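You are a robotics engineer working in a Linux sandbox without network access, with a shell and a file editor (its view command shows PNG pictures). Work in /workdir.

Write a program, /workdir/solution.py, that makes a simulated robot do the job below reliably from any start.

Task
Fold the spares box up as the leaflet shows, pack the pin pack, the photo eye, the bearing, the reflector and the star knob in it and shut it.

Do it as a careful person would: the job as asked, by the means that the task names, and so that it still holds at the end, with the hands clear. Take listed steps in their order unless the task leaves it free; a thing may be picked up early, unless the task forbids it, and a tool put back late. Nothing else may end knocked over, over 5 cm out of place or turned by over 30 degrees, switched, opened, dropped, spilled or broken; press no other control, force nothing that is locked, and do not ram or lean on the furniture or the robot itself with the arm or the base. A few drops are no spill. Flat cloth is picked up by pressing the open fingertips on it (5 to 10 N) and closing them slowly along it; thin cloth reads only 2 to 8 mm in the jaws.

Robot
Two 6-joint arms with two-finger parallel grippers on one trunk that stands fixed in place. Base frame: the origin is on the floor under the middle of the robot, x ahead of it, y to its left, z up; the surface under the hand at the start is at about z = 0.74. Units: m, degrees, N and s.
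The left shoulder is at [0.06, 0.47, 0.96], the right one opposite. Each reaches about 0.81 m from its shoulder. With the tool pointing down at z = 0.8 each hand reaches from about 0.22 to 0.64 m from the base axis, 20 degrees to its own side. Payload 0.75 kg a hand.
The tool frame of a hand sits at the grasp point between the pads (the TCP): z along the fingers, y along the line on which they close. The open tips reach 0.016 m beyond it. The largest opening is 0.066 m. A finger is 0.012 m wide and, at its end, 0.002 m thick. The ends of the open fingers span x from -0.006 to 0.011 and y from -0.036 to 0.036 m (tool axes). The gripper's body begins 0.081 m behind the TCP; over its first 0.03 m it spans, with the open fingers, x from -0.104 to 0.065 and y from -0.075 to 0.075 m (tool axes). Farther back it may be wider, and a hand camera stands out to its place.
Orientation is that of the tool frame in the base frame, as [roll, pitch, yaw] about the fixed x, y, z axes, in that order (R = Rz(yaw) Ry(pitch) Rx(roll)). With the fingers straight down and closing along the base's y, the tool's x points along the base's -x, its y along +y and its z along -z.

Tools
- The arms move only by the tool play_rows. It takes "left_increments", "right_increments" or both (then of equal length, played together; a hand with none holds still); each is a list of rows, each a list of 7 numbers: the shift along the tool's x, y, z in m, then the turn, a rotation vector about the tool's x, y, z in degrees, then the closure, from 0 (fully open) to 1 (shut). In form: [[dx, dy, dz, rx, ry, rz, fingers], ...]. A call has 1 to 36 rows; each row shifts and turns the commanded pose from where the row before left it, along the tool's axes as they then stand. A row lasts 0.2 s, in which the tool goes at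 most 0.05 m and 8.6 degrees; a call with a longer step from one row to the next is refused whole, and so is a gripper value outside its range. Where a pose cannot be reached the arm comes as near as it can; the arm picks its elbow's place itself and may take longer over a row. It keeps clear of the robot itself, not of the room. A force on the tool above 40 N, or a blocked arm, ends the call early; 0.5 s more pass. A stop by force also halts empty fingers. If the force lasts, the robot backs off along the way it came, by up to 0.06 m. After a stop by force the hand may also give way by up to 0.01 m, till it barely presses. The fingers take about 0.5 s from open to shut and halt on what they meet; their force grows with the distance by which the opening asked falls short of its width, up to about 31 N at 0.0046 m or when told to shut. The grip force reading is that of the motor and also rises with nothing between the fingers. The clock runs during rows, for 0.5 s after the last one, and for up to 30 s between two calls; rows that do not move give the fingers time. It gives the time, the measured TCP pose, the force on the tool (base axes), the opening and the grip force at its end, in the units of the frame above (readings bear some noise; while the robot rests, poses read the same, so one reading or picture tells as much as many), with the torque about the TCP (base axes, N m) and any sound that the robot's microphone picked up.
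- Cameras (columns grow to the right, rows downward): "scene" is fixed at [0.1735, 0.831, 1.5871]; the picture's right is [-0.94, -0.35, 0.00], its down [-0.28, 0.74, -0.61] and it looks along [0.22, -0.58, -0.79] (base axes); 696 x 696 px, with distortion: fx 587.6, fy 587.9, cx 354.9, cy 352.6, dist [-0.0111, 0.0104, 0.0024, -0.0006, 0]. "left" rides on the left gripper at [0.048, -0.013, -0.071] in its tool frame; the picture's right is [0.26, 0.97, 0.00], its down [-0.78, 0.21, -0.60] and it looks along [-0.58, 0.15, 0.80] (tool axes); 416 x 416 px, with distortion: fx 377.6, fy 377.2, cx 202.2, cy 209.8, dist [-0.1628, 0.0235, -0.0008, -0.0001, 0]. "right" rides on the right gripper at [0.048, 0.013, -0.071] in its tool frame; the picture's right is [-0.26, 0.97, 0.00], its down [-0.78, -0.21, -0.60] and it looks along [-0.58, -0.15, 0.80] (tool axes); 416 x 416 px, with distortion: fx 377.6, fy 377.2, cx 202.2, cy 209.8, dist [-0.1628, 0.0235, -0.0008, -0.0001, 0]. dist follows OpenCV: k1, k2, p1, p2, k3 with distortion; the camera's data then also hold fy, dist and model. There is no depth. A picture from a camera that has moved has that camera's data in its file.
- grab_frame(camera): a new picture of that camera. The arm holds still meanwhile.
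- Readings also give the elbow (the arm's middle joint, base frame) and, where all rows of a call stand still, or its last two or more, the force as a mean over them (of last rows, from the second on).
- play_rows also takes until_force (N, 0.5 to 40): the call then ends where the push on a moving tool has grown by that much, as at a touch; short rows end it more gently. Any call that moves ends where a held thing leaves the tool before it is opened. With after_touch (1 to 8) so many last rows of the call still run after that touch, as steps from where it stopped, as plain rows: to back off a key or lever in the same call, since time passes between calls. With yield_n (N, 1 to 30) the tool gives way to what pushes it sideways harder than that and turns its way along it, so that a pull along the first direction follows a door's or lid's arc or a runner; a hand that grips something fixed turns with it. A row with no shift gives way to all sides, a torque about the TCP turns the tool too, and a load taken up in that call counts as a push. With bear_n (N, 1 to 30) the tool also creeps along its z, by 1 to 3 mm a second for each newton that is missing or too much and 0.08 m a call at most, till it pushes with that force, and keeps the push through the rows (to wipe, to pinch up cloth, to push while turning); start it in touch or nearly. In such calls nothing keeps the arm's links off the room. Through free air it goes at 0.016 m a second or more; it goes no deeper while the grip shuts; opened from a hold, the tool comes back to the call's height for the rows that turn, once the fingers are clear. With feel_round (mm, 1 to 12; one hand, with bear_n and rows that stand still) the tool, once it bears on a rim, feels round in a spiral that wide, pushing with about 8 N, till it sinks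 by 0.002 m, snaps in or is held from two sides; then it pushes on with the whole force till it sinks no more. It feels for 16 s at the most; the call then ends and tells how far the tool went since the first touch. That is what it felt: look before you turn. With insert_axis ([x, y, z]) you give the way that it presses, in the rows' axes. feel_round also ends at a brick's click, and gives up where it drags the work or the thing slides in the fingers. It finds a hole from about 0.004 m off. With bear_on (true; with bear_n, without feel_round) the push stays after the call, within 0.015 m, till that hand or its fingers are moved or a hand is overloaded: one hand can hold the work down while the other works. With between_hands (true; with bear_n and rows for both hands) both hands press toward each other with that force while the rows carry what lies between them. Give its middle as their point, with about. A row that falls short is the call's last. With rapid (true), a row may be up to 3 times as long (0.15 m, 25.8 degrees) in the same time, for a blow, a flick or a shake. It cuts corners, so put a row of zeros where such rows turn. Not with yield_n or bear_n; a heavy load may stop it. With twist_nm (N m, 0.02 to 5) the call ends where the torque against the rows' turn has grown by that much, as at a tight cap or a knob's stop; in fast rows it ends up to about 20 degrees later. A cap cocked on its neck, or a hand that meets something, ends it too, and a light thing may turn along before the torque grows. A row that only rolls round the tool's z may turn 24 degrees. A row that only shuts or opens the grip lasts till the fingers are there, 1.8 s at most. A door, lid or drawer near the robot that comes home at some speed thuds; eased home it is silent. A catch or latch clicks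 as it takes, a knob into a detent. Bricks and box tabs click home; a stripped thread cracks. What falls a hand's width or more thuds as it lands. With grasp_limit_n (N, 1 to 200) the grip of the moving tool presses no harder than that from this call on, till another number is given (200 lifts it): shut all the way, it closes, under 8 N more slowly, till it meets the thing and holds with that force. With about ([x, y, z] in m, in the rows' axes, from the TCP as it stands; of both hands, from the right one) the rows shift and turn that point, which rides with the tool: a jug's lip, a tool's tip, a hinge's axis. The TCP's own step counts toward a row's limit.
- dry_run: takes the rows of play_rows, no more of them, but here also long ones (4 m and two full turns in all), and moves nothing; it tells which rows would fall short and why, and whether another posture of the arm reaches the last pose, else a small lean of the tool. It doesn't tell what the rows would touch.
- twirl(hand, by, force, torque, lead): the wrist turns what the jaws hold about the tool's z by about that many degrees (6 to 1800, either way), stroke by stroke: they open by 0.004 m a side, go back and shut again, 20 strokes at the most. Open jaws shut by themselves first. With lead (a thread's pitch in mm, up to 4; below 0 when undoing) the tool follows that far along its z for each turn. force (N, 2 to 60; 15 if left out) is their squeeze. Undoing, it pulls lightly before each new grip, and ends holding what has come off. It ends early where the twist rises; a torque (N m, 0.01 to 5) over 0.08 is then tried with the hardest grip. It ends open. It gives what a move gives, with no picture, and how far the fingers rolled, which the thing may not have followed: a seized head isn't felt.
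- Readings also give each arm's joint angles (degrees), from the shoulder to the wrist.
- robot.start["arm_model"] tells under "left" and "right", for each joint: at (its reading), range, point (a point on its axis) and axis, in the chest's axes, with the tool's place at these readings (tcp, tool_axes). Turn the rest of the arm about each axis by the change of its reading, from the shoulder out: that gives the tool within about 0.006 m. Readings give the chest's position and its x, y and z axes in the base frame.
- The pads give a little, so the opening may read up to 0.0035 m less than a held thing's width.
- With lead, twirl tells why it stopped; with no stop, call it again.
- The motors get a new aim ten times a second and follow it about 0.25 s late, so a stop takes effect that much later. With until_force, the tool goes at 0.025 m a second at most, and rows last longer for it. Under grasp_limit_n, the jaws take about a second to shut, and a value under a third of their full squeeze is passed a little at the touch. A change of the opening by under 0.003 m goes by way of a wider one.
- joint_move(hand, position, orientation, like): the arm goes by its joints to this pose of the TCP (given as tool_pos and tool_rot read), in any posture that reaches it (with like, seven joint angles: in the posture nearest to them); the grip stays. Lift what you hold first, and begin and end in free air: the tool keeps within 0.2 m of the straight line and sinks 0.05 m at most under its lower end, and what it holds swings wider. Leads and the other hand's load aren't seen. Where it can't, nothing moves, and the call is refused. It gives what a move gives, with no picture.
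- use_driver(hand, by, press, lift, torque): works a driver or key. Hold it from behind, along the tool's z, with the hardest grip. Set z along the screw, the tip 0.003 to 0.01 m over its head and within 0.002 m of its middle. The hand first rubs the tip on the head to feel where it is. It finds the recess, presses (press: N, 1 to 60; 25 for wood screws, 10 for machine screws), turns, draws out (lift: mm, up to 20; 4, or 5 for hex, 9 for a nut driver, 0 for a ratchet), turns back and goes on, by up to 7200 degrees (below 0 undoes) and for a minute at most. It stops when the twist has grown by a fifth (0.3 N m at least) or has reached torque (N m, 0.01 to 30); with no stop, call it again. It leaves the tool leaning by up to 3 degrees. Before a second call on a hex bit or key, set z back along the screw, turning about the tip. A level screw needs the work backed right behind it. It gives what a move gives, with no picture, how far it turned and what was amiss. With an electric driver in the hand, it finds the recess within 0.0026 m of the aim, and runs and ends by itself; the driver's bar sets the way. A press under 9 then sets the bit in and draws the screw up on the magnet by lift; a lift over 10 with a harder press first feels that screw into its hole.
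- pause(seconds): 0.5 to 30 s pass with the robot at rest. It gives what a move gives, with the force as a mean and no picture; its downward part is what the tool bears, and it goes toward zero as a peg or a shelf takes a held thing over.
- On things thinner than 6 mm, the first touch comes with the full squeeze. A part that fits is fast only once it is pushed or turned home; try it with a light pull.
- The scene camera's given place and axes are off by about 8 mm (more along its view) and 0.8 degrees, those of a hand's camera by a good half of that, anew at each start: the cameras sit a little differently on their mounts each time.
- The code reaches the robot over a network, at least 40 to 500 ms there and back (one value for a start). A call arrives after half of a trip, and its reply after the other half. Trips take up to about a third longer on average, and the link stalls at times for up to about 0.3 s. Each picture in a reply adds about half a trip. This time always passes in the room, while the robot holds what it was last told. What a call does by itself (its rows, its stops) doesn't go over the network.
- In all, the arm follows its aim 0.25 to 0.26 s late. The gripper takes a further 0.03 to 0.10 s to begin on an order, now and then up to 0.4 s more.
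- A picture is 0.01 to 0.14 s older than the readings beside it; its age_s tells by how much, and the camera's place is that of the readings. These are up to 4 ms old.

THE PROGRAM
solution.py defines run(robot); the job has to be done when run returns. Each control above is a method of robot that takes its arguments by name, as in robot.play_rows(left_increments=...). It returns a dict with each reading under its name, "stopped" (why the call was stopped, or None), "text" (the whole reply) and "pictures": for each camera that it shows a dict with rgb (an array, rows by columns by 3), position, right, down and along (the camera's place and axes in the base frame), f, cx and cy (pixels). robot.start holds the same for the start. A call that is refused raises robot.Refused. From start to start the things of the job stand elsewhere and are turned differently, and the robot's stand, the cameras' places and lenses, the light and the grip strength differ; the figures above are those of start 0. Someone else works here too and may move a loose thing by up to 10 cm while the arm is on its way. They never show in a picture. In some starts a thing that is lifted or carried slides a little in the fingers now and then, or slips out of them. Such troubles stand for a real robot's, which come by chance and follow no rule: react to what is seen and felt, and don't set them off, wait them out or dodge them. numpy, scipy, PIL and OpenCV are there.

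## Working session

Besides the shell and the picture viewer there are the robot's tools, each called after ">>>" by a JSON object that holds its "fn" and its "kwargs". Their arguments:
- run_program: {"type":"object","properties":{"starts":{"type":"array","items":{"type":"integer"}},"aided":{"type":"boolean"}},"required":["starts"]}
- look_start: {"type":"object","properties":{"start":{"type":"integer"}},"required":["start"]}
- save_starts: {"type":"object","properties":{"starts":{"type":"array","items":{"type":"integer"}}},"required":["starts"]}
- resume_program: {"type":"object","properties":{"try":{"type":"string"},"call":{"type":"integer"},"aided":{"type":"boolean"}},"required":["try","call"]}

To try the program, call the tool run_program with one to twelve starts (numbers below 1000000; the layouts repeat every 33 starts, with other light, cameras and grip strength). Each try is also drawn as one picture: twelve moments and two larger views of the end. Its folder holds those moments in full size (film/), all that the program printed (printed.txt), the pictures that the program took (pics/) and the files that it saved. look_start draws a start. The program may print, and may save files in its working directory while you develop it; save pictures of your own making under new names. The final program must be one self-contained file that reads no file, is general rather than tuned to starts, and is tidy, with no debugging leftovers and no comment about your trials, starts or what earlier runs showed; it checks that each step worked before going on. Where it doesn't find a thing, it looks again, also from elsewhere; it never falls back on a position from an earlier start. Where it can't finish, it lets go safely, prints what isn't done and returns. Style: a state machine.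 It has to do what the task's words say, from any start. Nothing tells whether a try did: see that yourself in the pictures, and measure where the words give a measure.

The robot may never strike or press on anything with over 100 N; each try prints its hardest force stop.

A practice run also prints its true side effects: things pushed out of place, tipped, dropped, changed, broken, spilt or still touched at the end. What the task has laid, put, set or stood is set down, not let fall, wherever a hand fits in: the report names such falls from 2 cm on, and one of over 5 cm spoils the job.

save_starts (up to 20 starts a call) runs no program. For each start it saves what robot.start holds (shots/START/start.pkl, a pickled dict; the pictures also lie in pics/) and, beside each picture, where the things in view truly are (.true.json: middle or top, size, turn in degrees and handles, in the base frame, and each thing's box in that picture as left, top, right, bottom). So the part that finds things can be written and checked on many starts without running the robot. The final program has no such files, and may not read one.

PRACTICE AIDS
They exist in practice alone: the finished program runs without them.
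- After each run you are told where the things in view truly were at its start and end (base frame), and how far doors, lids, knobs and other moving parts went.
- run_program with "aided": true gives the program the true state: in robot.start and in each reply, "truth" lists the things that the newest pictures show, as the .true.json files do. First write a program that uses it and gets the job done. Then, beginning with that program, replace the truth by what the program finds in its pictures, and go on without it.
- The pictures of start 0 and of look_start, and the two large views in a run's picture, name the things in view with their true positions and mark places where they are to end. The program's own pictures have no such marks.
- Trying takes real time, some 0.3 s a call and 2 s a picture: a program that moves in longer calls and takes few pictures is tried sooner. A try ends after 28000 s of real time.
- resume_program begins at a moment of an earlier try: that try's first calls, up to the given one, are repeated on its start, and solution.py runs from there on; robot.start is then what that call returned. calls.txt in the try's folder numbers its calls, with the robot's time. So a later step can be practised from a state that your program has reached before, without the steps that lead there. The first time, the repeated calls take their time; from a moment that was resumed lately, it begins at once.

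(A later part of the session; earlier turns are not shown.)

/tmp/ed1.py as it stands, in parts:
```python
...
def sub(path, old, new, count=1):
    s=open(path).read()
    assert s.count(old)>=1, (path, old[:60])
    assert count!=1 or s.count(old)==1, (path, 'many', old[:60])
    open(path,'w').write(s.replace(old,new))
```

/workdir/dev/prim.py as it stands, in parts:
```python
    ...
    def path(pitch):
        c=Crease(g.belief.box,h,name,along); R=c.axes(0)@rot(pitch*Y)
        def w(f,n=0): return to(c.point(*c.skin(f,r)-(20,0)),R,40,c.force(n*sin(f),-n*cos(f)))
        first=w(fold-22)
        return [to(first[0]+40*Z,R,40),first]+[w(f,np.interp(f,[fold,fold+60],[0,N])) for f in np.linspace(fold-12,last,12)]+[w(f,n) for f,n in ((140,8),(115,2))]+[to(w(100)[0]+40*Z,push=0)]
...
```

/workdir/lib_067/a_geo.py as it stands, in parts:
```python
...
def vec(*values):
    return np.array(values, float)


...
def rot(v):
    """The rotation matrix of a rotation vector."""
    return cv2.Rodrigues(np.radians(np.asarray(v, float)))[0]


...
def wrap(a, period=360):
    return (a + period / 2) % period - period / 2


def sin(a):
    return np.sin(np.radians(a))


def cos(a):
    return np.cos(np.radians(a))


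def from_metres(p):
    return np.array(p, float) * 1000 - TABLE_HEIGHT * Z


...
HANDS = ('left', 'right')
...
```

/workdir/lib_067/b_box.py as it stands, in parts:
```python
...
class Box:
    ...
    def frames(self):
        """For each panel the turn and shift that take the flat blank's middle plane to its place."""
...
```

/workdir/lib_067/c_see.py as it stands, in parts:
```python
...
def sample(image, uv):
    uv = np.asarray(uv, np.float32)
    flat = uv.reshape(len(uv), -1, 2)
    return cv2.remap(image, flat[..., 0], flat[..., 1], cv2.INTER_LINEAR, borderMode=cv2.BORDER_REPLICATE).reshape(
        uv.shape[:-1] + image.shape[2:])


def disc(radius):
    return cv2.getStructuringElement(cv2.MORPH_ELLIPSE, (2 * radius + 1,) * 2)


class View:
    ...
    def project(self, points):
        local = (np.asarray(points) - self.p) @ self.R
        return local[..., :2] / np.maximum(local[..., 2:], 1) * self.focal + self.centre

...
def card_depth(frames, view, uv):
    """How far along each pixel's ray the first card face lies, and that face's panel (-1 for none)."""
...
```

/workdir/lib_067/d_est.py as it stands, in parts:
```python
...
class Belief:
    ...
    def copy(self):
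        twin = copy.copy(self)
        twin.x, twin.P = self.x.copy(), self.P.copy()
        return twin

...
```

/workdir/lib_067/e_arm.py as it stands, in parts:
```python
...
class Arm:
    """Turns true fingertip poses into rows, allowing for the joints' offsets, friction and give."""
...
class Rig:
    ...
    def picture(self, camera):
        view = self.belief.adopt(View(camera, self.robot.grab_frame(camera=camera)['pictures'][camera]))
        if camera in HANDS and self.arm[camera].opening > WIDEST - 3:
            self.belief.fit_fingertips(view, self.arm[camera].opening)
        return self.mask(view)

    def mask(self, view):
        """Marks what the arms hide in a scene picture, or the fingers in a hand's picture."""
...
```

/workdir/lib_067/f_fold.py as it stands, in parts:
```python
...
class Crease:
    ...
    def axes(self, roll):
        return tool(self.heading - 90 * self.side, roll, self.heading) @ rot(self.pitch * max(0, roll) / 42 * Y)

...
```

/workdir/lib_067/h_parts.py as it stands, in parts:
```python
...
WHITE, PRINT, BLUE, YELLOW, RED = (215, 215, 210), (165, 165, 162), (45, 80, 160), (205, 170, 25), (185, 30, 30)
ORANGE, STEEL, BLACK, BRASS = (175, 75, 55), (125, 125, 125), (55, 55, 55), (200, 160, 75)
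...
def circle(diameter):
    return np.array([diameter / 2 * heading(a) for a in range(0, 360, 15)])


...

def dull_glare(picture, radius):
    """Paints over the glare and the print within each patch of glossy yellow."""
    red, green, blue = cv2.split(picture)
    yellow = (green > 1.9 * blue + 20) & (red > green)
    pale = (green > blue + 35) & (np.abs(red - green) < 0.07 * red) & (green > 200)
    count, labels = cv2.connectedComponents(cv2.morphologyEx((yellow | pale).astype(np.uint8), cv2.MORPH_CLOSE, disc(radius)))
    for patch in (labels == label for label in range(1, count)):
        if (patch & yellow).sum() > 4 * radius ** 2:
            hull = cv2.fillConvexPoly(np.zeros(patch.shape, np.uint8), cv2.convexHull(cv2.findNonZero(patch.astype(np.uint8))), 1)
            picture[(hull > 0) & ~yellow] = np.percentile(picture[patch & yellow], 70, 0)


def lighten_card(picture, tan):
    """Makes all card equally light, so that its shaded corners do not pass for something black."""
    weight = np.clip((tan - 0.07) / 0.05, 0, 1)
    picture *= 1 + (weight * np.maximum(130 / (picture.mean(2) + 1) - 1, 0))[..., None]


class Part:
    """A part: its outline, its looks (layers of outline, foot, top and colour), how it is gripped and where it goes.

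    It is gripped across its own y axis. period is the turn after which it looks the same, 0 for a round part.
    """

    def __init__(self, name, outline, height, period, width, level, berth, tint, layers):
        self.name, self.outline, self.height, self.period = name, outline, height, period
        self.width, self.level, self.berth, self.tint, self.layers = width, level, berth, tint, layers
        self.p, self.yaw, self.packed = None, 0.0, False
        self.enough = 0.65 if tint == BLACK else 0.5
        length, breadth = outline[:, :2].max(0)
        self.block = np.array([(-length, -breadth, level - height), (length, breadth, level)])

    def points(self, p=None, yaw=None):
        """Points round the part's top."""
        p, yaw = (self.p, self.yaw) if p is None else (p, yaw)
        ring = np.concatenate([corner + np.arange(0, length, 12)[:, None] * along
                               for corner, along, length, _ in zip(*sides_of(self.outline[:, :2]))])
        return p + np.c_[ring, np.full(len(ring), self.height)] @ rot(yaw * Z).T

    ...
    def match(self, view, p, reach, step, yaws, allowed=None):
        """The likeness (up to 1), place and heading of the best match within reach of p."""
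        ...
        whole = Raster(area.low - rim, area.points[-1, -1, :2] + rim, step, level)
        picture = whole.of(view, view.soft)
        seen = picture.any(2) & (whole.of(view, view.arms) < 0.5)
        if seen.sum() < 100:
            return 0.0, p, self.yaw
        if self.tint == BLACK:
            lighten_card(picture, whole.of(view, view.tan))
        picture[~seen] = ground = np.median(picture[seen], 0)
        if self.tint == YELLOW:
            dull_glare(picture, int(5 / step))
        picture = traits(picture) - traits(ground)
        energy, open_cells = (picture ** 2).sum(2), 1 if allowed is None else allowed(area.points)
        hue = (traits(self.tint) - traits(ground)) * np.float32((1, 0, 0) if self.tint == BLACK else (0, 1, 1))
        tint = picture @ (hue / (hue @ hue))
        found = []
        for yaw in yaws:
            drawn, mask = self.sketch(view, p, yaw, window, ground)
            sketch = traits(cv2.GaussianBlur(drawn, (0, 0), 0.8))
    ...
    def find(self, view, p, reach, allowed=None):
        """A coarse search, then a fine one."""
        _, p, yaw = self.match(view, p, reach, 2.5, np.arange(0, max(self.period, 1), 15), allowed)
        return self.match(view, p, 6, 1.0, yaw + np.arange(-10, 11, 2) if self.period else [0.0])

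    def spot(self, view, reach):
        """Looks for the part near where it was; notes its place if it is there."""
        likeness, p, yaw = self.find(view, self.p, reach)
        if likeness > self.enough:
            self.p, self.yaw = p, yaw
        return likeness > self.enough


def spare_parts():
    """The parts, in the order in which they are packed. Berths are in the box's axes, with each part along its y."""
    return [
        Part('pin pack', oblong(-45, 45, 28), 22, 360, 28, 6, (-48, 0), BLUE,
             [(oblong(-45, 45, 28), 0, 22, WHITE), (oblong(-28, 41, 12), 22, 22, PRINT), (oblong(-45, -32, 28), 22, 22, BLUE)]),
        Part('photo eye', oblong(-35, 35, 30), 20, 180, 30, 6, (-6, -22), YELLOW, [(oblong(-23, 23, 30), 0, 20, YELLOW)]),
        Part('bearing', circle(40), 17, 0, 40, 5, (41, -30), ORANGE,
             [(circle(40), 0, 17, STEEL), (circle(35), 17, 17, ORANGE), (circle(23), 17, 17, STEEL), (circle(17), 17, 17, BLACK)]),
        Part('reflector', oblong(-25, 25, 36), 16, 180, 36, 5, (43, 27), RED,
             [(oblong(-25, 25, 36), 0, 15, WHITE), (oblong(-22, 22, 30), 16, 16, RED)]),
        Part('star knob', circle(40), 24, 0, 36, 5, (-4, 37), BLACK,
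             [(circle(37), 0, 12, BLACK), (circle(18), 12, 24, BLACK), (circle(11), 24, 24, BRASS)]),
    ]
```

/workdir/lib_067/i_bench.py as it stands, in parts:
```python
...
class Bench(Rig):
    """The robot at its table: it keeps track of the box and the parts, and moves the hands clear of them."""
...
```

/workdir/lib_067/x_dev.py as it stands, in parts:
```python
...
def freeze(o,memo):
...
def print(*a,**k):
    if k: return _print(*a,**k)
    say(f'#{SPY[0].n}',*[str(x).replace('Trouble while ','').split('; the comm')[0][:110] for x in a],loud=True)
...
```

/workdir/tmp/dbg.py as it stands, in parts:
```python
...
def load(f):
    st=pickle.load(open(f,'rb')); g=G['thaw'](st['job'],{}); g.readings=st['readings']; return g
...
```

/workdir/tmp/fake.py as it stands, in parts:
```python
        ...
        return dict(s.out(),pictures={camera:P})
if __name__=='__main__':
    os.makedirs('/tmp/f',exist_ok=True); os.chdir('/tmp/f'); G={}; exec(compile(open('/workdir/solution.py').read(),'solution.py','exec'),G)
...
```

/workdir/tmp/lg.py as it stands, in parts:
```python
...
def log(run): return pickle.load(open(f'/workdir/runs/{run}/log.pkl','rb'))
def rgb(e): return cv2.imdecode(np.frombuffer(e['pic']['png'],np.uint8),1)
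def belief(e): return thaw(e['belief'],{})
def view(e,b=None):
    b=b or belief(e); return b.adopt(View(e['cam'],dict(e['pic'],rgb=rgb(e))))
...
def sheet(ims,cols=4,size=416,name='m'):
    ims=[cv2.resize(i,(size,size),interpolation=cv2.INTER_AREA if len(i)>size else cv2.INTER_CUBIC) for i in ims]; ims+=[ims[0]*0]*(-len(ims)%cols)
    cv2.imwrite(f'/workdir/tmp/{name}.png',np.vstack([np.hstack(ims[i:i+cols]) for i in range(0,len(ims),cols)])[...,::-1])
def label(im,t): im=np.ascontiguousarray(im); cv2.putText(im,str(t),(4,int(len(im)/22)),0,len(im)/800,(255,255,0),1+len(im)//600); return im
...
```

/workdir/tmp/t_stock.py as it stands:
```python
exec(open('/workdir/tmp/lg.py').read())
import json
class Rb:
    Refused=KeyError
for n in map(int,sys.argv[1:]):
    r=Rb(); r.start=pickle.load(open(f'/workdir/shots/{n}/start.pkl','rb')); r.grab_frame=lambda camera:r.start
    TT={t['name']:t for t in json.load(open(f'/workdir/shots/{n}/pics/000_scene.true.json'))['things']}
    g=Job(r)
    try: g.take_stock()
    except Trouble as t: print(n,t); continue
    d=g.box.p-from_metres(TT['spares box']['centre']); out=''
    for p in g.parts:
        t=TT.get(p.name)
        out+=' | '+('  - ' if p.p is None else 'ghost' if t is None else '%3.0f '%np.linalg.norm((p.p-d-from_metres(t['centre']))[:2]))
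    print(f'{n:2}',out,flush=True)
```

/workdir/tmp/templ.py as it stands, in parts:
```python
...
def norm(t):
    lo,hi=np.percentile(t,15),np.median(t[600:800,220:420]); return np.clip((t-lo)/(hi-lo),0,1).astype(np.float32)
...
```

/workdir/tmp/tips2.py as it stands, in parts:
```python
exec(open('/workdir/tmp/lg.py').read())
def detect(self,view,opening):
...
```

```bash
cd /workdir; cat > tmp/mk_spots.py <<'E'
"""collects the hand pictures in which a part is looked for (from the logs) into /tmp/spots.pkl"""
exec(open('/workdir/tmp/lg.py').read())
out=[]
for run in sorted(glob.glob('/workdir/runs/06[2-9]_start*')+glob.glob('/workdir/runs/0[7-9]*_start*')):
    run=os.path.basename(run)
    try: L=log(run); C={c['n']:c for c in pickle.load(open(f'/workdir/runs/{run}/calls.pkl','rb'))}
    except Exception: continue
    last={}
    for i,e in enumerate(L):
        c=C.get(e['n']-1)
        if e['cam']=='scene' or not c or c['who'][1]!='travel' or c['who'][2] not in('take','stow','seek'): continue
        if e['last'][e['cam']+'_opening']<0.06: continue
        b=belief(L[min(i+1,len(L)-1)] if c['who'][2]=='stow' else e); v=view(e,b); best=None
        for part in spare_parts():
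            t=e['truth'].get(part.name)
            if not t: continue
            p=from_metres(t['centre']); d=np.linalg.norm(v.project(p)-(208,150))
            if best is None or d<best[0]: best=d,part.name,t
        if not best or best[0]>130: continue
        t=best[2]; key=(best[1],c['who'][2]); 
        if key in last and np.linalg.norm(v.p-last[key])<6: continue
        last[key]=v.p
        out.append(dict(run=run,n=e['n'],who=c['who'][2],name=best[1],t=t,e=dict(e,belief=freeze(b,{}))))
pickle.dump(out,open('/tmp/spots.pkl','wb')); print(len(out))
E
python tmp/mk_spots.py; cat > tmp/t_spots.py <<'E'
"""t_spots.py [name]: likeness in the collected pictures; shows the worst"""
exec(open('/workdir/tmp/lg.py').read())
from multiprocessing import Pool
cv2.setNumThreads(1)
S=[s for s in pickle.load(open('/tmp/spots.pkl','rb')) if len(sys.argv)<2 or any(a in s['name'] for a in sys.argv[1].split(','))]
def masked(e):
    g=Bench.__new__(Bench); g.belief=belief(e); g.readings=e['last']; g.arm={h:Arm(g,h) for h in HANDS}; return g.mask(view(e,g.belief))
def one(s):
    v=masked(s['e']); c=from_metres(s['t']['centre']); o={}
    for part in spare_parts():
        mine=part.name==s['name']
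        if not mine and not os.environ.get('NEG'): continue
        p0=c*(1,1,0)+(s['who']=='stow')*3*Z
        l,p,yaw=part.find(v,p0+vec(6,-5,0),45 if s['who']!='seek' else 130)
        t=s['e']['truth'].get(part.name)
        if mine: o['pos']=l,np.linalg.norm((p-c)[:2]),wrap(s['t']['yaw']-yaw,180) if part.period else 0
        elif not t or np.linalg.norm((from_metres(t['centre'])-p)[:2])>22: o[part.name]=l
    return o
if __name__=='__main__':
    res=Pool(2).map(one,S); worst=[]
    for part in spare_parts():
        for who in('take','stow','seek'):
            r=[(o['pos'],s) for o,s in zip(res,S) if s['name']==part.name and s['who']==who]
            if not r: continue
            l=np.array([x[0][0] for x in r]); r.sort(key=lambda x:x[0][0]); bad=[x for x in r if x[0][0]<part.enough+0.08 or x[0][1]>16 or abs(x[0][2])>8]
            print(part.name,who,len(r),'pct',np.percentile(l*100,[5,25,50]).round(),' '.join(f"{s['run'][-2:]}#{s['n']}:{a[0]:.2f}[{a[1]:.0f},{a[2]:.0f}]"+('T' if s['t']['tilt']>10 else '') for a,s in bad)); worst+=bad
        n=sorted([(o[part.name],s) for o,s in zip(res,S) if part.name in o],key=lambda x:-x[0])[:6]
        if n: print('   NEG',' '.join(f"{s['run'][-2:]}#{s['n']}({s['name'][:3]},{s['who']}):{l:.2f}" for l,s in n))
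    if worst: sheet([label(rgb(s['e']).copy(),f"{s['run'][-2:]}#{s['n']} {a[0]:.2f}") for a,s in sorted(worst,key=lambda x:x[0][0])[:24]],cols=6,size=280)
E
time NEG=1 python tmp/t_spots.py
```

```text
455
pin pack take 62 pct [63. 73. 77.] 37#476:0.28[3,-2] 37#500:0.31[3,-2] 37#464:0.36[3,-2] t2#206:0.83[16,-1]
pin pack stow 20 pct [56. 70. 76.] 35#532:0.53[9,-1] 36#485:0.57[3,-1]
pin pack seek 9 pct [69. 80. 81.] 
   NEG 37#482(sta,seek):0.70 37#466(sta,seek):0.67 16#265(bea,seek):0.63 34#222(ref,take):0.47 17#155(pho,take):0.42 14#198(pho,take):0.37
photo eye take 65 pct [65. 78. 84.] 14#198:0.55[7,3] 28#198:0.67[18,0] 46#202:0.78[23,2] 13#162:0.81[18,0]
photo eye stow 20 pct [47. 56. 61.] 35#548:0.45[6,0] 36#501:0.47[6,1] 41#581:0.50[13,-2] 49#519:0.51[7,0] 38#527:0.55[8,0] 10#479:0.56[5,-1] t2#782:0.57[4,-1]
photo eye seek 3 pct [36. 39. 42.] 35#550:0.35[5,-2] 36#503:0.42[8,1] 36#505:0.42[8,-3]
   NEG 28#117(ref,take):0.44 37#466(sta,seek):0.42 37#482(sta,seek):0.41 37#464(pin,take):0.37 37#500(pin,take):0.36 37#476(pin,take):0.28
bearing take 53 pct [62. 78. 83.] 15#244:0.01[8,0] 49#578:0.11[24,0]
bearing stow 19 pct [56. 58. 60.] t3#461:0.56[1,0] 33#539:0.56[4,0] 47#491:0.56[3,0] 48#575:0.57[7,0]
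bearing seek 5 pct [ 1.  3. 16.] 15#246:0.00[77,0] 15#248:0.03[34,0] 46#604:0.16[40,0]
   NEG t4#146(ref,seek):0.46 44#257(ref,take):0.46 43#165(ref,seek):0.44 43#214(ref,seek):0.44 t9#155(ref,take):0.44 43#234(ref,seek):0.44
reflector take 83 pct [18. 88. 93.] 37#165:0.04[4,-55] 43#216:0.13[2,0] 43#167:0.14[3,0] 43#145:0.14[3,0] 43#186:0.17[3,0] 43#202:0.22[3,0] 43#149:0.24[4,-2] 43#206:0.28[3,-2] 43#220:0.29[3,-2] t4#144:0.31[6,0] 25#100:0.53[6,-1] 47#172:0.55[1,-2] 46#180:0.96[17,1]
reflector stow 19 pct [40. 65. 69.] 42#544:0.30[3,0] t3#478:0.41[2,1] t4#690:0.56[1,0]
reflector seek 11 pct [ 4. 90. 93.] 43#212:0.03[6,-30] 43#163:0.04[6,-30]
   NEG 46#557(bea,take):0.48 46#202(pho,take):0.37 35#154(bea,take):0.15 32#221(pho,take):0.15 38#529(bea,take):0.15 45#217(pho,take):0.14
star knob take 64 pct [70. 89. 90.] 15#233:0.23[47,0] 46#602:0.53[18,0] 47#526:0.55[17,0]T 21#182:0.69[5,0]T 21#184:0.73[6,0]T 46#650:0.88[20,0] 46#639:0.90[17,0]
star knob stow 16 pct [79. 81. 85.] 
star knob seek 6 pct [53. 82. 84.] 47#530:0.43[15,0]T
   NEG t0#177(ref,take):0.54 t9#143(pin,take):0.53 25#196(bea,take):0.52 11#159(pin,take):0.51 t3#436(pho,stow):0.51 34#522(pin,take):0.51
real	1m56.037s
user	3m46.414s
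sys	0m0.434s
```

View /workdir/tmp/m.png

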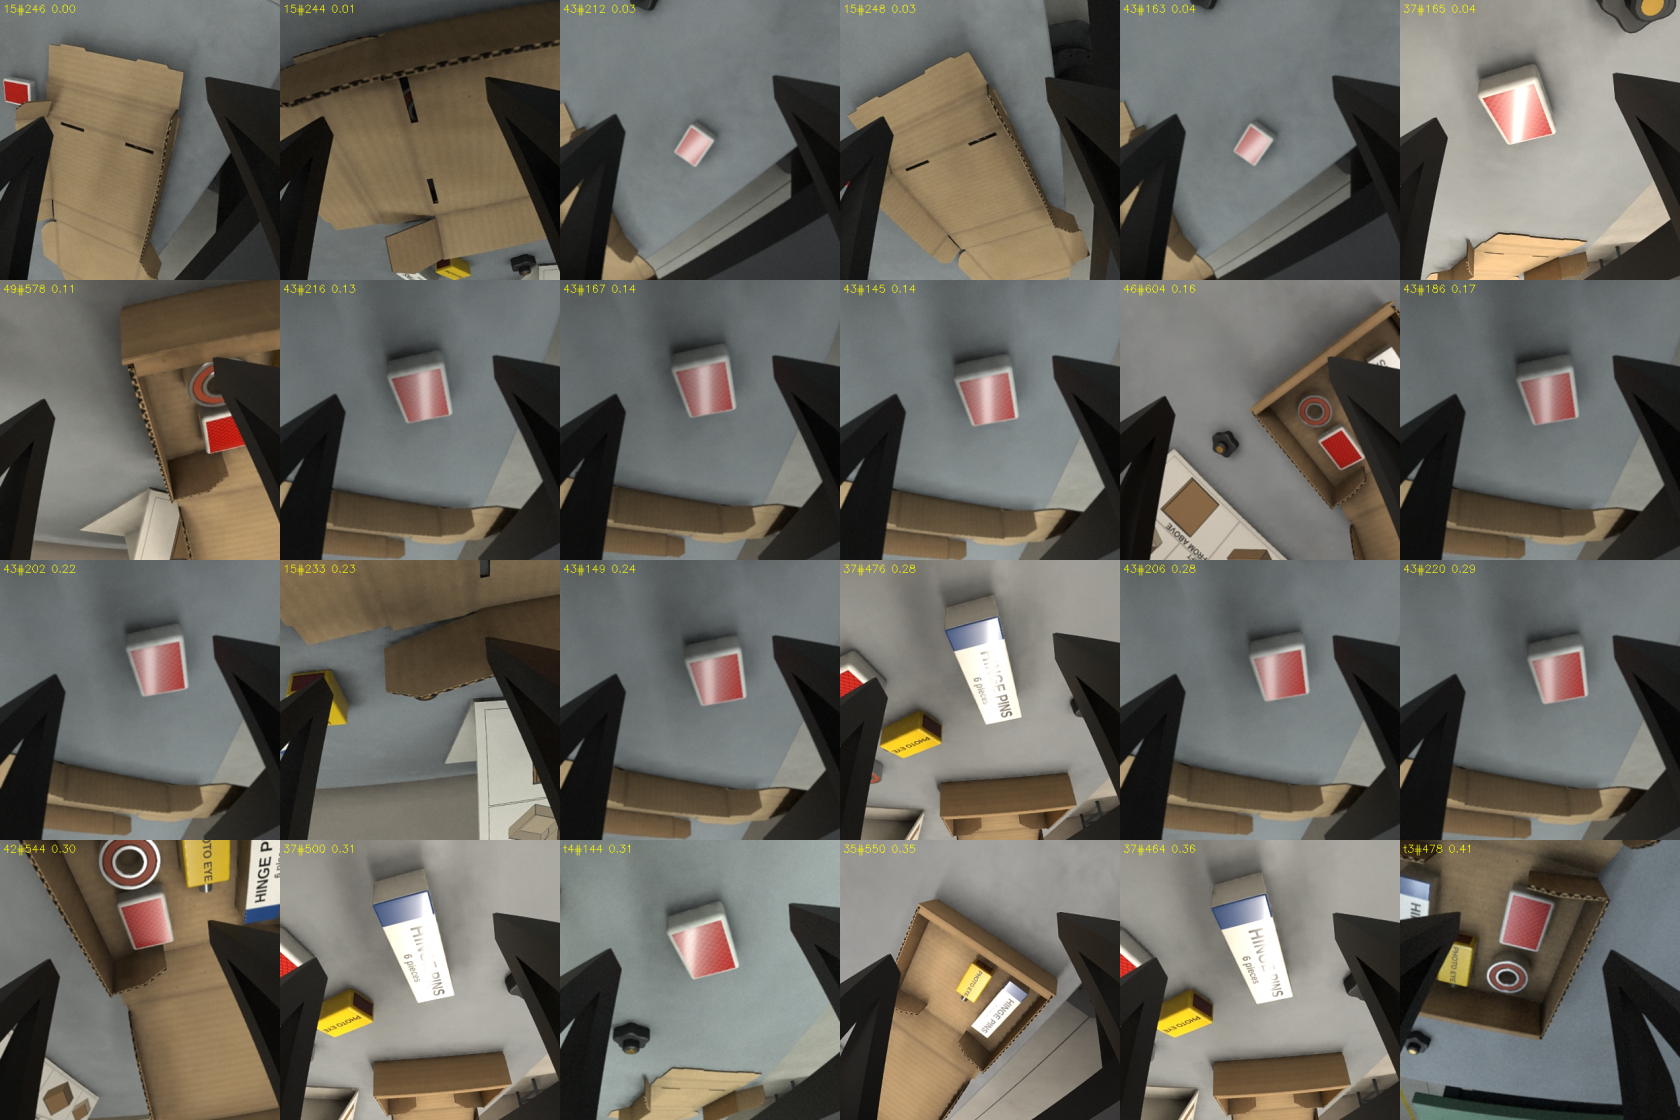

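```bash
cd /workdir; cat > tmp/hues.py <<'E'
exec(open('/workdir/tmp/lg.py').read())
import matplotlib; matplotlib.use('Agg'); import matplotlib.pyplot as plt
S=pickle.load(open('/tmp/spots.pkl','rb')); P={p.name:p for p in spare_parts()}
fig,ax=plt.subplots(1,2,figsize=(17,8.5))
rng=np.random.default_rng(0)
for s in S:
    if s['who']=='seek' or s['t']['tilt']>5: continue
    v=view(s['e']); part=P[s['name']]; c=from_metres(s['t']['centre'])*(1,1,0)+(s['who']=='stow')*3*Z
    cols=[]
    if part.tint!=BLACK:
        l,p,yaw=part.find(v,c,20)
        if part.tint==BLUE: xy=np.c_[rng.uniform(-42,-35,25),rng.uniform(-11,11,25)]
        elif part.tint==ORANGE: a=rng.uniform(0,360,12); xy=np.c_[14.5*cos(a),14.5*sin(a)]
        else: xy=np.c_[rng.uniform(-18,18,25),rng.uniform(-11,11,25)]
        cols.append(sample(v.soft,v.project(p+np.c_[xy,np.full(len(xy),part.height)]@rot(yaw*Z).T)[None])[0])
    uv=rng.uniform(20,396,(1,25,2)); g=sample(v.soft,uv)[0]; b=belief(s['e']).box
    on=card_depth(b.frames(),v,uv[0])[1]>=0
    for col in cols:
        ax[0].scatter(col[:,0]-col[:,1],col[:,1]-col[:,2],c=np.clip(col/255,0,1),s=8)
    ax[1].scatter(g[:,0]-g[:,1],g[:,1]-g[:,2],c=np.clip(g/255,0,1),s=8)
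for a in ax: a.set_xlim(-70,200); a.set_ylim(-110,200); a.grid(); a.set_facecolor('#cfc'); a.set_xlabel('r-g'); a.set_ylabel('g-b')
plt.tight_layout(); plt.savefig('/workdir/tmp/m.png',dpi=90)
E
time python tmp/hues.py
```

```text
Traceback (most recent call last):
  File "/workdir/tmp/hues.py", line 2, in <module>
    import matplotlib; matplotlib.use('Agg'); import matplotlib.pyplot as plt
    ^^^^^^^^^^^^^^^^^
ModuleNotFoundError: No module named 'matplotlib'

real	0m0.341s
user	0m0.494s
sys	0m0.039s
```

View /workdir/tmp/m.png

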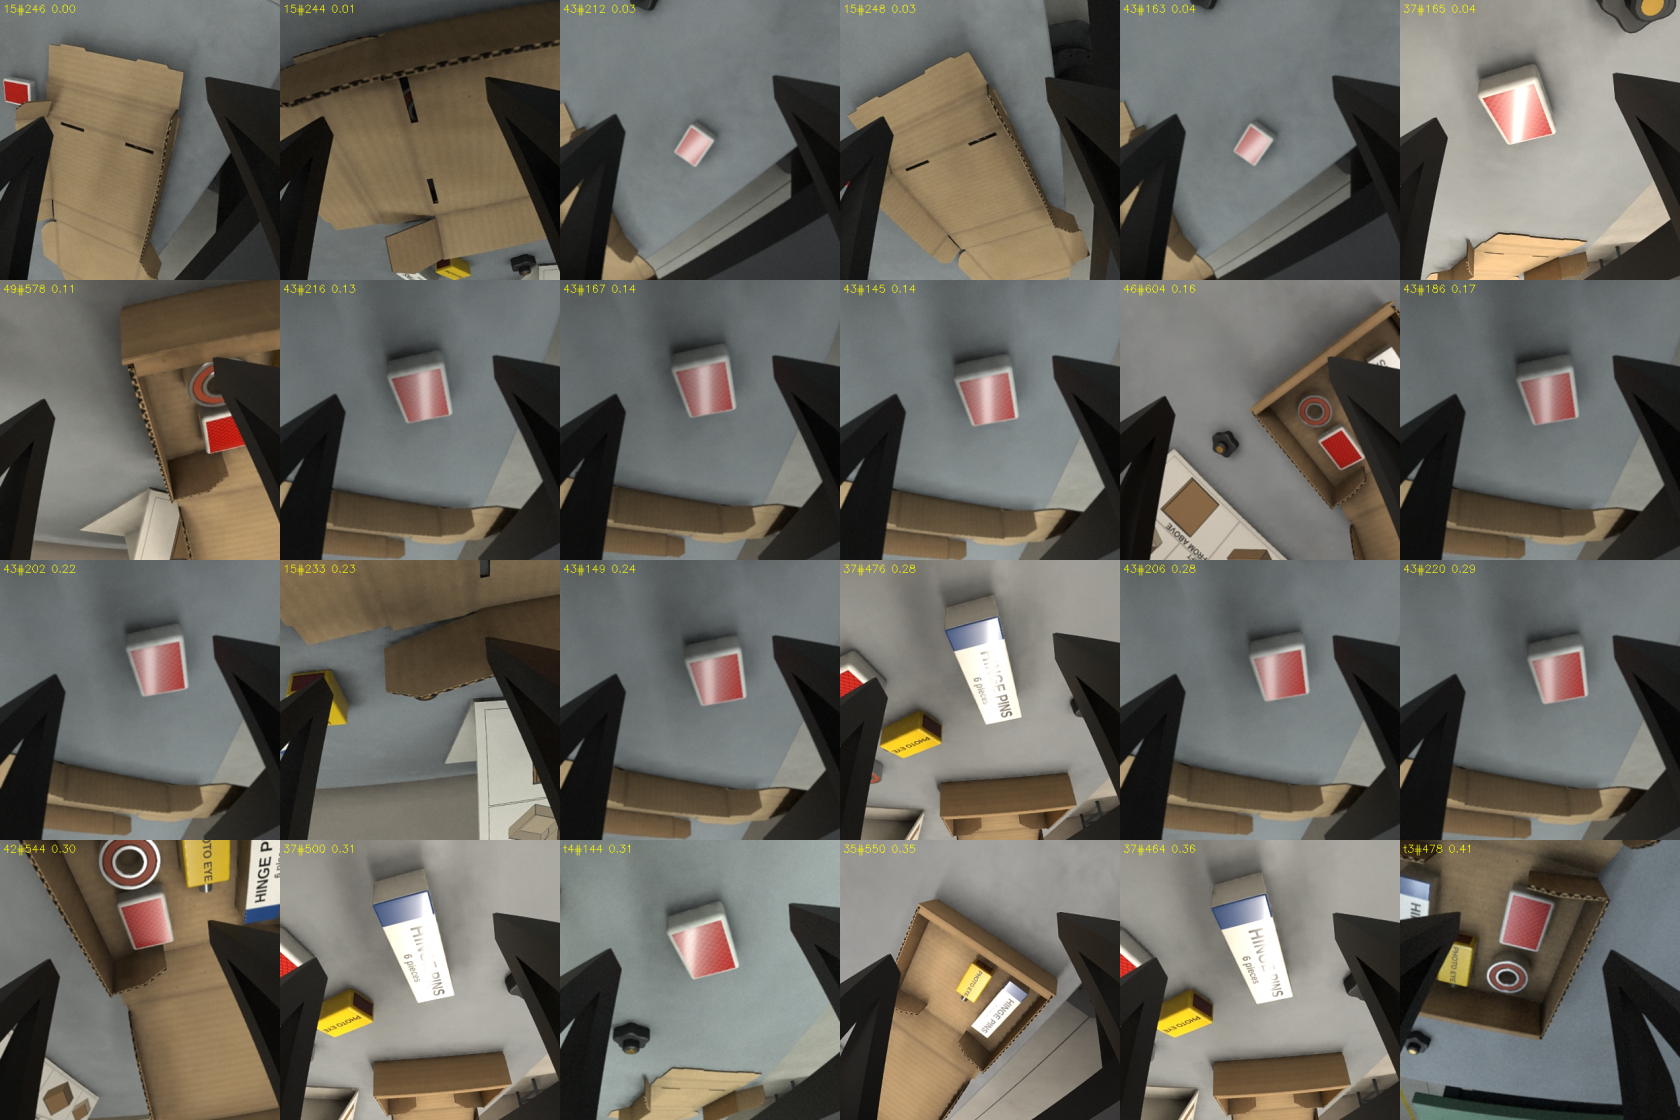

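```bash
cd /workdir; python - <<'E'
s=open('tmp/hues.py').read()
s=s.replace("import matplotlib; matplotlib.use('Agg'); import matplotlib.pyplot as plt\n","")
s=s.replace("fig,ax=plt.subplots(1,2,figsize=(17,8.5))","""ims=[np.zeros((900,820,3),np.uint8)+np.uint8((200,255,200)) for _ in (0,1)]
at=lambda x,y:(int((x+70)*3),int((200-y)*3))
for im in ims:
    for k in range(-100,201,20):
        cv2.line(im,at(k,-110),at(k,200),(150,200,150) if k else (0,0,0)); cv2.line(im,at(-70,k),at(200,k),(150,200,150) if k else (0,0,0)); cv2.putText(im,str(k),at(k,-95),0,.4,(0,0,0)); cv2.putText(im,str(k),at(-68,k),0,.4,(0,0,0))
def scatter(im,cols):
    for c in cols: cv2.circle(im,at(c[0]-c[1],c[1]-c[2]),2,tuple(map(int,c)),-1)""")
s=s.replace("ax[0].scatter(col[:,0]-col[:,1],col[:,1]-col[:,2],c=np.clip(col/255,0,1),s=8)","scatter(ims[0],col)").replace("ax[1].scatter(g[:,0]-g[:,1],g[:,1]-g[:,2],c=np.clip(g/255,0,1),s=8)","scatter(ims[1],g)")
s=s[:s.index('for a in ax')]+"cv2.imwrite('/workdir/tmp/m.png',np.hstack(ims)[...,::-1])\n"
open('tmp/hues.py','w').write(s)
E
time python tmp/hues.py
```

```text
real	0m37.520s
user	0m37.715s
sys	0m0.488s
```

View /workdir/tmp/m.png

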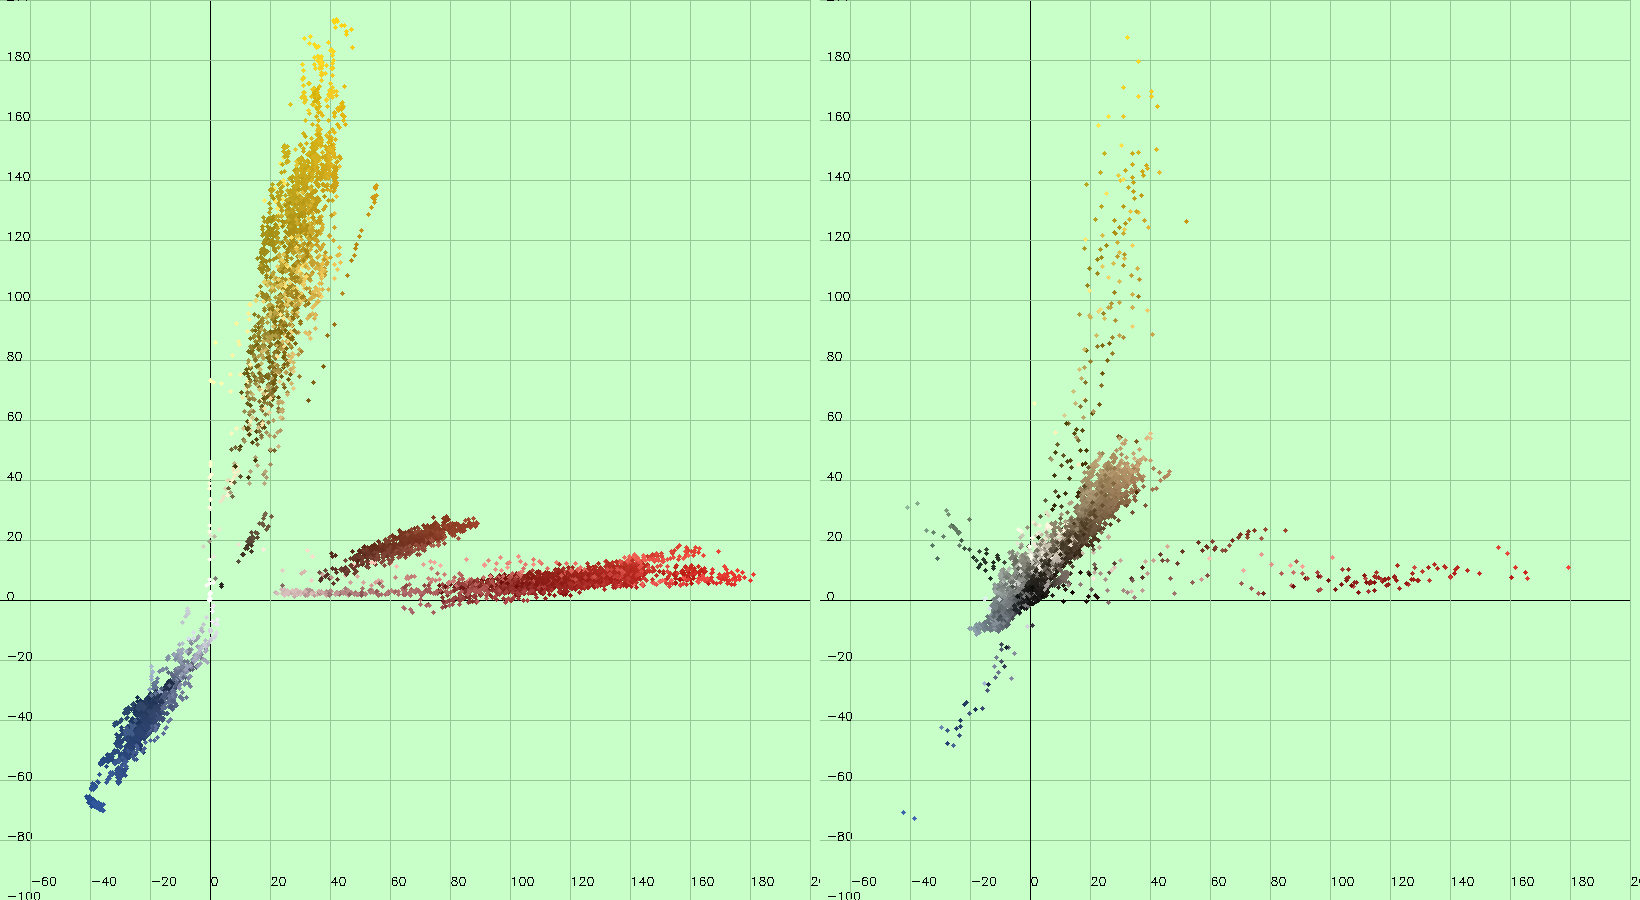

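```bash
cd /workdir; cat /tmp/ed1.py; python - <<'E'
exec(open('/tmp/ed1.py').read())
s=open('lib/h_parts.py').read()
a=s.index('def dull_glare'); b=s.index('def lighten_card')
s=s[:a]+'''def dull_glare(picture, tint, radius):
    """Glare pales a glossy colour but keeps its hue: each patch of that hue gets its full colour back, over glare and print."""
    redness, yellowness = picture[..., 0] - picture[..., 1], picture[..., 1] - picture[..., 2]
    strength = {YELLOW: np.minimum(yellowness - redness - 28, redness + 12), BLUE: -yellowness - 14,
                RED: np.minimum(redness - 20, redness - 4.5 * yellowness)}[tint]
    weight, light = (cv2.morphologyEx(np.clip(image, 0, 1), cv2.MORPH_CLOSE, disc(radius))[..., None]
                     for image in (strength / 10, picture.max(2) / max(tint)))
    picture += weight * (light * tint - picture)


'''+s[b:]
s=s.replace('''        if self.tint == YELLOW:
            dull_glare(picture, int(5 / step))''','''        if self.tint in (YELLOW, RED, BLUE):
            dull_glare(picture, self.tint, int(5 / step))''')
open('lib/h_parts.py','w').write(s)
E
time NEG=1 python tmp/t_spots.py
```

```text
import re
def sub(path, old, new, count=1):
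    s=open(path).read()
    assert s.count(old)>=1, (path, old[:60])
    assert count!=1 or s.count(old)==1, (path, 'many', old[:60])
    open(path,'w').write(s.replace(old,new))
pin pack take 62 pct [71. 78. 81.] t2#206:0.86[16,-1]
pin pack stow 20 pct [69. 78. 83.] 
pin pack seek 9 pct [84. 85. 87.] 
   NEG 37#482(sta,seek):0.75 16#265(bea,seek):0.70 34#222(ref,take):0.54 14#198(pho,take):0.48 17#155(pho,take):0.43 34#201(ref,take):0.42
photo eye take 65 pct [75. 83. 86.] 14#198:0.58[9,1] 46#202:0.81[22,2] 13#162:0.81[18,0] 28#198:0.90[19,2]
photo eye stow 20 pct [78. 80. 82.] 
photo eye seek 3 pct [79. 80. 81.] 
   NEG 28#117(ref,take):0.47 t3#497(sta,stow):0.47 32#21(pin,take):0.42 49#551(ref,stow):0.40 39#655(ref,stow):0.40 10#511(ref,stow):0.35
bearing take 53 pct [62. 78. 83.] 15#244:0.01[8,0] 49#578:0.11[24,0]
bearing stow 19 pct [56. 58. 60.] t3#461:0.56[1,0] 33#539:0.56[4,0] 47#491:0.56[3,0] 48#575:0.57[7,0]
bearing seek 5 pct [ 1.  3. 16.] 15#246:0.00[77,0] 15#248:0.03[34,0] 46#604:0.16[40,0]
   NEG t4#146(ref,seek):0.46 44#257(ref,take):0.46 43#165(ref,seek):0.44 43#214(ref,seek):0.44 t9#155(ref,take):0.44 43#234(ref,seek):0.44
reflector take 83 pct [90. 94. 95.] 37#165:0.49[4,-53] 46#180:0.91[17,2]
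reflector stow 19 pct [83. 85. 87.] 
reflector seek 11 pct [92. 96. 96.] 
   NEG 46#557(bea,take):0.50 46#202(pho,take):0.36 39#639(bea,stow):0.18 t3#461(bea,stow):0.18 33#224(bea,take):0.16 45#217(pho,take):0.16
star knob take 64 pct [70. 89. 90.] 15#233:0.23[47,0] 46#602:0.53[18,0] 47#526:0.55[17,0]T 21#182:0.69[5,0]T 21#184:0.73[6,0]T 46#650:0.88[20,0] 46#639:0.90[17,0]
star knob stow 16 pct [79. 81. 85.] 
star knob seek 6 pct [53. 82. 84.] 47#530:0.43[15,0]T
   NEG t0#177(ref,take):0.54 t9#143(pin,take):0.53 25#196(bea,take):0.52 11#159(pin,take):0.51 t3#436(pho,stow):0.51 34#522(pin,take):0.51
real	1m48.204s
user	3m32.343s
sys	0m0.265s
```

```bash
cd /workdir; python - <<'E'
exec(open('/workdir/tmp/lg.py').read())
S=pickle.load(open('/tmp/spots.pkl','rb')); ims=[]
for r,n,k in (('37',482,0),('16',265,0),('34',222,0),('14',198,0),('46',557,3),('28',117,1),('t0',177,4),('t9',143,4)):
    s=[s for s in S if s['run'][-2:]==r and s['n']==n][0]; e=s['e']
    g=Bench.__new__(Bench); g.belief=belief(e); g.readings=e['last']; g.arm={h:Arm(g,h) for h in HANDS}; v=g.mask(view(e,g.belief))
    part=spare_parts()[k]; c=from_metres(s['t']['centre'])*(1,1,0); l,p,yaw=part.find(v,c+vec(6,-5,0),45 if s['who']!='seek' else 130)
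    im=v.rgb.copy()
    for uv in v.project(part.points(p,yaw)): cv2.circle(im,tuple(uv.round().astype(int)),2,(0,255,0),-1)
    ims.append(label(im,f'{r}#{n} {part.name} {l:.2f}'))
sheet(ims)
E
cat tmp/t_stock2.py; ls shots | tr '\n' ' '
```

```text
src_=open('/workdir/tmp/t_stock.py').read()
src_=src_.replace("class Rb:","""_f=Part.find
def find(s,*a):
    r=_f(s,*a); s.l=r[0]; s.at=r[1]; return r
Part.find=find
class Rb:""").replace("out+=' | '+(","out+=' | %.2f '%p.l+(")
exec(src_)
0 1 10 11 12 13 14 15 16 17 18 19 2 20 21 22 23 24 25 26 27 28 29 3 30 31 32 33 34 35 36 37 38 39 4 5 6 7 8 9 
```

View /workdir/tmp/m.png

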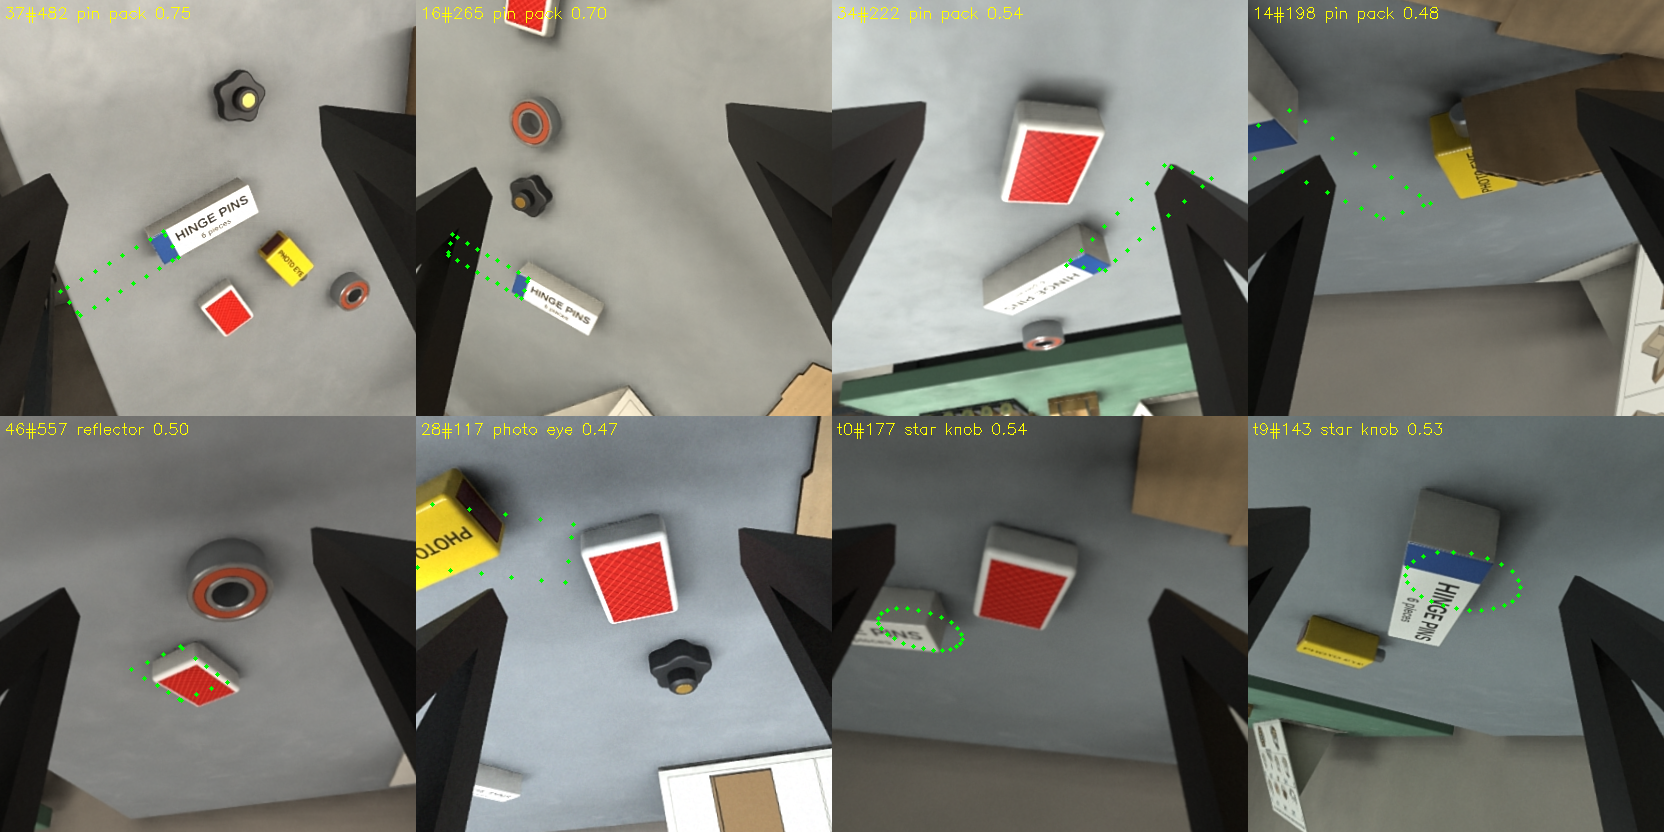

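```bash
cd /workdir; python - <<'E'
exec(open('/tmp/ed1.py').read())
H='lib/h_parts.py'
sub(H,'''        """A coarse search, then a fine one."""
        _, p, yaw = self.match(view, p, reach, 2.5, np.arange(0, max(self.period, 1), 15), allowed)
        return self.match(view, p, 6, 1.0, yaw + np.arange(-10, 11, 2) if self.period else [0.0])

    def spot(self, view, reach):
        """Looks for the part near where it was; notes its place if it is there."""
        likeness, p, yaw = self.find(view, self.p, reach)
        if likeness > self.enough:
            self.p, self.yaw = p, yaw
        return likeness > self.enough
''','''        """A coarse search, then a fine one. A part with a coloured end is also tried swung round about that end."""
        _, p, yaw = self.match(view, p, reach, 2.5, np.arange(0, max(self.period, 1), 15), allowed)
        guesses = [(p, yaw)] + [(p + 2 * self.layers[-1][0].mean(0) @ rot(yaw * Z).T, yaw + 180)] * (self.period == 360)
        return max((self.match(view, p, 6, 1.0, yaw + np.arange(-10, 11, 2) if self.period else [0.0]) for p, yaw in guesses),
                   key=lambda found: found[0])
''')
sub(H,'''        self.p, self.yaw, self.packed = None, 0.0, False
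        self.enough = 0.65 if tint == BLACK else 0.5
''','''        self.p, self.yaw, self.packed, self.fallen = None, 0.0, None, False
        self.enough = {BLACK: 0.65, ORANGE: 0.5}.get(tint, 0.58)
''')
sub(H,'''    It is gripped across its own y axis. period is the turn after which it looks the same, 0 for a round part.
''','''    It is gripped across its own y axis. period is the turn after which it looks the same, 0 for a round part.
    While it lies in the box, packed holds its place and heading in the box's axes.
''')
sub(H,"24, 0, 36, 5, (-4, 37)","24, 0, 36, 3, (-4, 37)")
sub(H,"17, 0, 40, 5, (41, -30)","17, 0, 40, 4, (41, -30)")
E
cat tmp/t_stock.py; time python tmp/t_stock2.py $(seq 0 39) 2>&1 | cut -c1-200
```

```text
exec(open('/workdir/tmp/lg.py').read())
import json
class Rb:
    Refused=KeyError
for n in map(int,sys.argv[1:]):
    r=Rb(); r.start=pickle.load(open(f'/workdir/shots/{n}/start.pkl','rb')); r.grab_frame=lambda camera:r.start
    TT={t['name']:t for t in json.load(open(f'/workdir/shots/{n}/pics/000_scene.true.json'))['things']}
    g=Job(r)
    try: g.take_stock()
    except Trouble as t: print(n,t); continue
    d=g.box.p-from_metres(TT['spares box']['centre']); out=''
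    for p in g.parts:
        t=TT.get(p.name)
        out+=' | '+('  - ' if p.p is None else 'ghost' if t is None else '%3.0f '%np.linalg.norm((p.p-d-from_metres(t['centre']))[:2]))
    print(f'{n:2}',out,flush=True)
 0  | 0.04   -  | 0.01   -  | 0.00   -  | 0.05   -  | 0.89   5 
 1  | 0.86   5  | 0.83   8  | 0.76   4  | 0.90   4  | 0.88   3 
 2  | 0.02   -  | 0.25   -  | 0.80   2  | 0.30   -  | 0.30   - 
 3  | 0.88   3  | 0.87   2  | 0.74   3  | 0.86   2  | 0.92   1 
 4  | 0.09   -  | 0.90   6  | 0.79   3  | 0.90   2  | 0.90   2 
 5  | 0.91   2  | 0.01   -  | 0.26   -  | 0.41   -  | 0.50   - 
 6  | 0.86   2  | 0.94   6  | 0.14   -  | 0.04   -  | 0.02   - 
 7  | 0.84   3  | 0.86  11  | 0.78   3  | 0.75   4  | 0.90   4 
 8  | 0.72   5  | 0.91   4  | 0.20   -  | 0.21   -  | 0.52   - 
 9  | 0.89   3  | 0.50   -  | 0.16   -  | 0.07   -  | 0.88   2 
10  | 0.80   4  | 0.86  11  | 0.77   6  | 0.91   6  | 0.93   8 
11  | 0.89   2  | 0.17   -  | 0.78   4  | 0.92   4  | 0.89   4 
12  | 0.86   3  | 0.60  17  | 0.65   1  | 0.94   3  | 0.91   0 
13  | 0.78   9  | 0.70   5  | 0.69   7  | 0.94   7  | 0.90   8 
14  | 0.39   -  | 0.95   7  | 0.44   -  | 0.95   2  | 0.90   4 
15  | 0.88   2  | 0.12   -  | 0.83   1  | 0.98   1  | 0.91   2 
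16  | 0.83   7  | 0.82   2  | 0.80   7  | 0.96   4  | 0.91   7 
17  | 0.90   1  | 0.19   -  | 0.42   -  | 0.88   2  | 0.37   - 
18  | 0.82   2  | 0.88   6  | 0.75   1  | 0.92   2  | 0.90   1 
19  | 0.79   4  | 0.88   5  | 0.67   3  | 0.87   2  | 0.90   2 
20  | 0.79   2  | 0.01   -  | 0.71   2  | 0.67   7  | 0.48   - 
21  | 0.84   8  | 0.89  12  | 0.40   -  | 0.82   9  | 0.91   5 
22  | 0.86   2  | 0.81  10  | 0.67   2  | 0.87   2  | 0.91   1 
23  | 0.84   2  | 0.16   -  | 0.81   5  | 0.80   4  | 0.91   2 
24  | 0.84   7  | 0.80  10  | 0.76  10  | 0.92   5  | 0.91   5 
25  | 0.84   2  | 0.88   5  | 0.68   1  | 0.89   2  | 0.90   4 
26  | 0.83   5  | 0.88   7  | 0.75   4  | 0.96   3  | 0.90   3 
27  | 0.84   1  | 0.88   7  | 0.76   2  | 0.10   -  | 0.91   3 
28  | 0.87   5  | 0.07   -  | 0.32   -  | 0.77   6  | 0.39   - 
29  | 0.81   6  | 0.14   -  | 0.84   2  | 0.84   4  | 0.90   4 
30  | 0.83   3  | 0.88   4  | 0.72   5  | 0.95   5  | 0.92   4 
31  | 0.85   2  | 0.84   7  | 0.71   1  | 0.91   3  | 0.89   2 
32  | 0.87   2  | 0.85   5  | 0.73   4  | 0.27   -  | 0.92   2 
33  | 0.86   2  | 0.93   5  | 0.90   2  | 0.91   1  | 0.91   3 
34  | 0.92   1  | 0.13   -  | 0.41   -  | 0.95   2  | 0.90   3 
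35  | 0.13   -  | -0.00   -  | 0.86   1  | 0.67  13  | 0.90   3 
36  | 0.68   5  | 0.46   -  | 0.40   -  | 0.95   3  | 0.43   - 
37  | 0.90   1  | 0.91   6  | 0.81   4  | 0.93   2  | 0.92   2 
38  | 0.10   -  | 0.85   6  | 0.85   3  | 0.92   6  | 0.92   4 
39  | 0.87   2  | 0.94   4  | 0.18   -  | 0.12   -  | 0.39   - 
real	2m17.906s
user	2m25.889s
sys	0m2.428s
```

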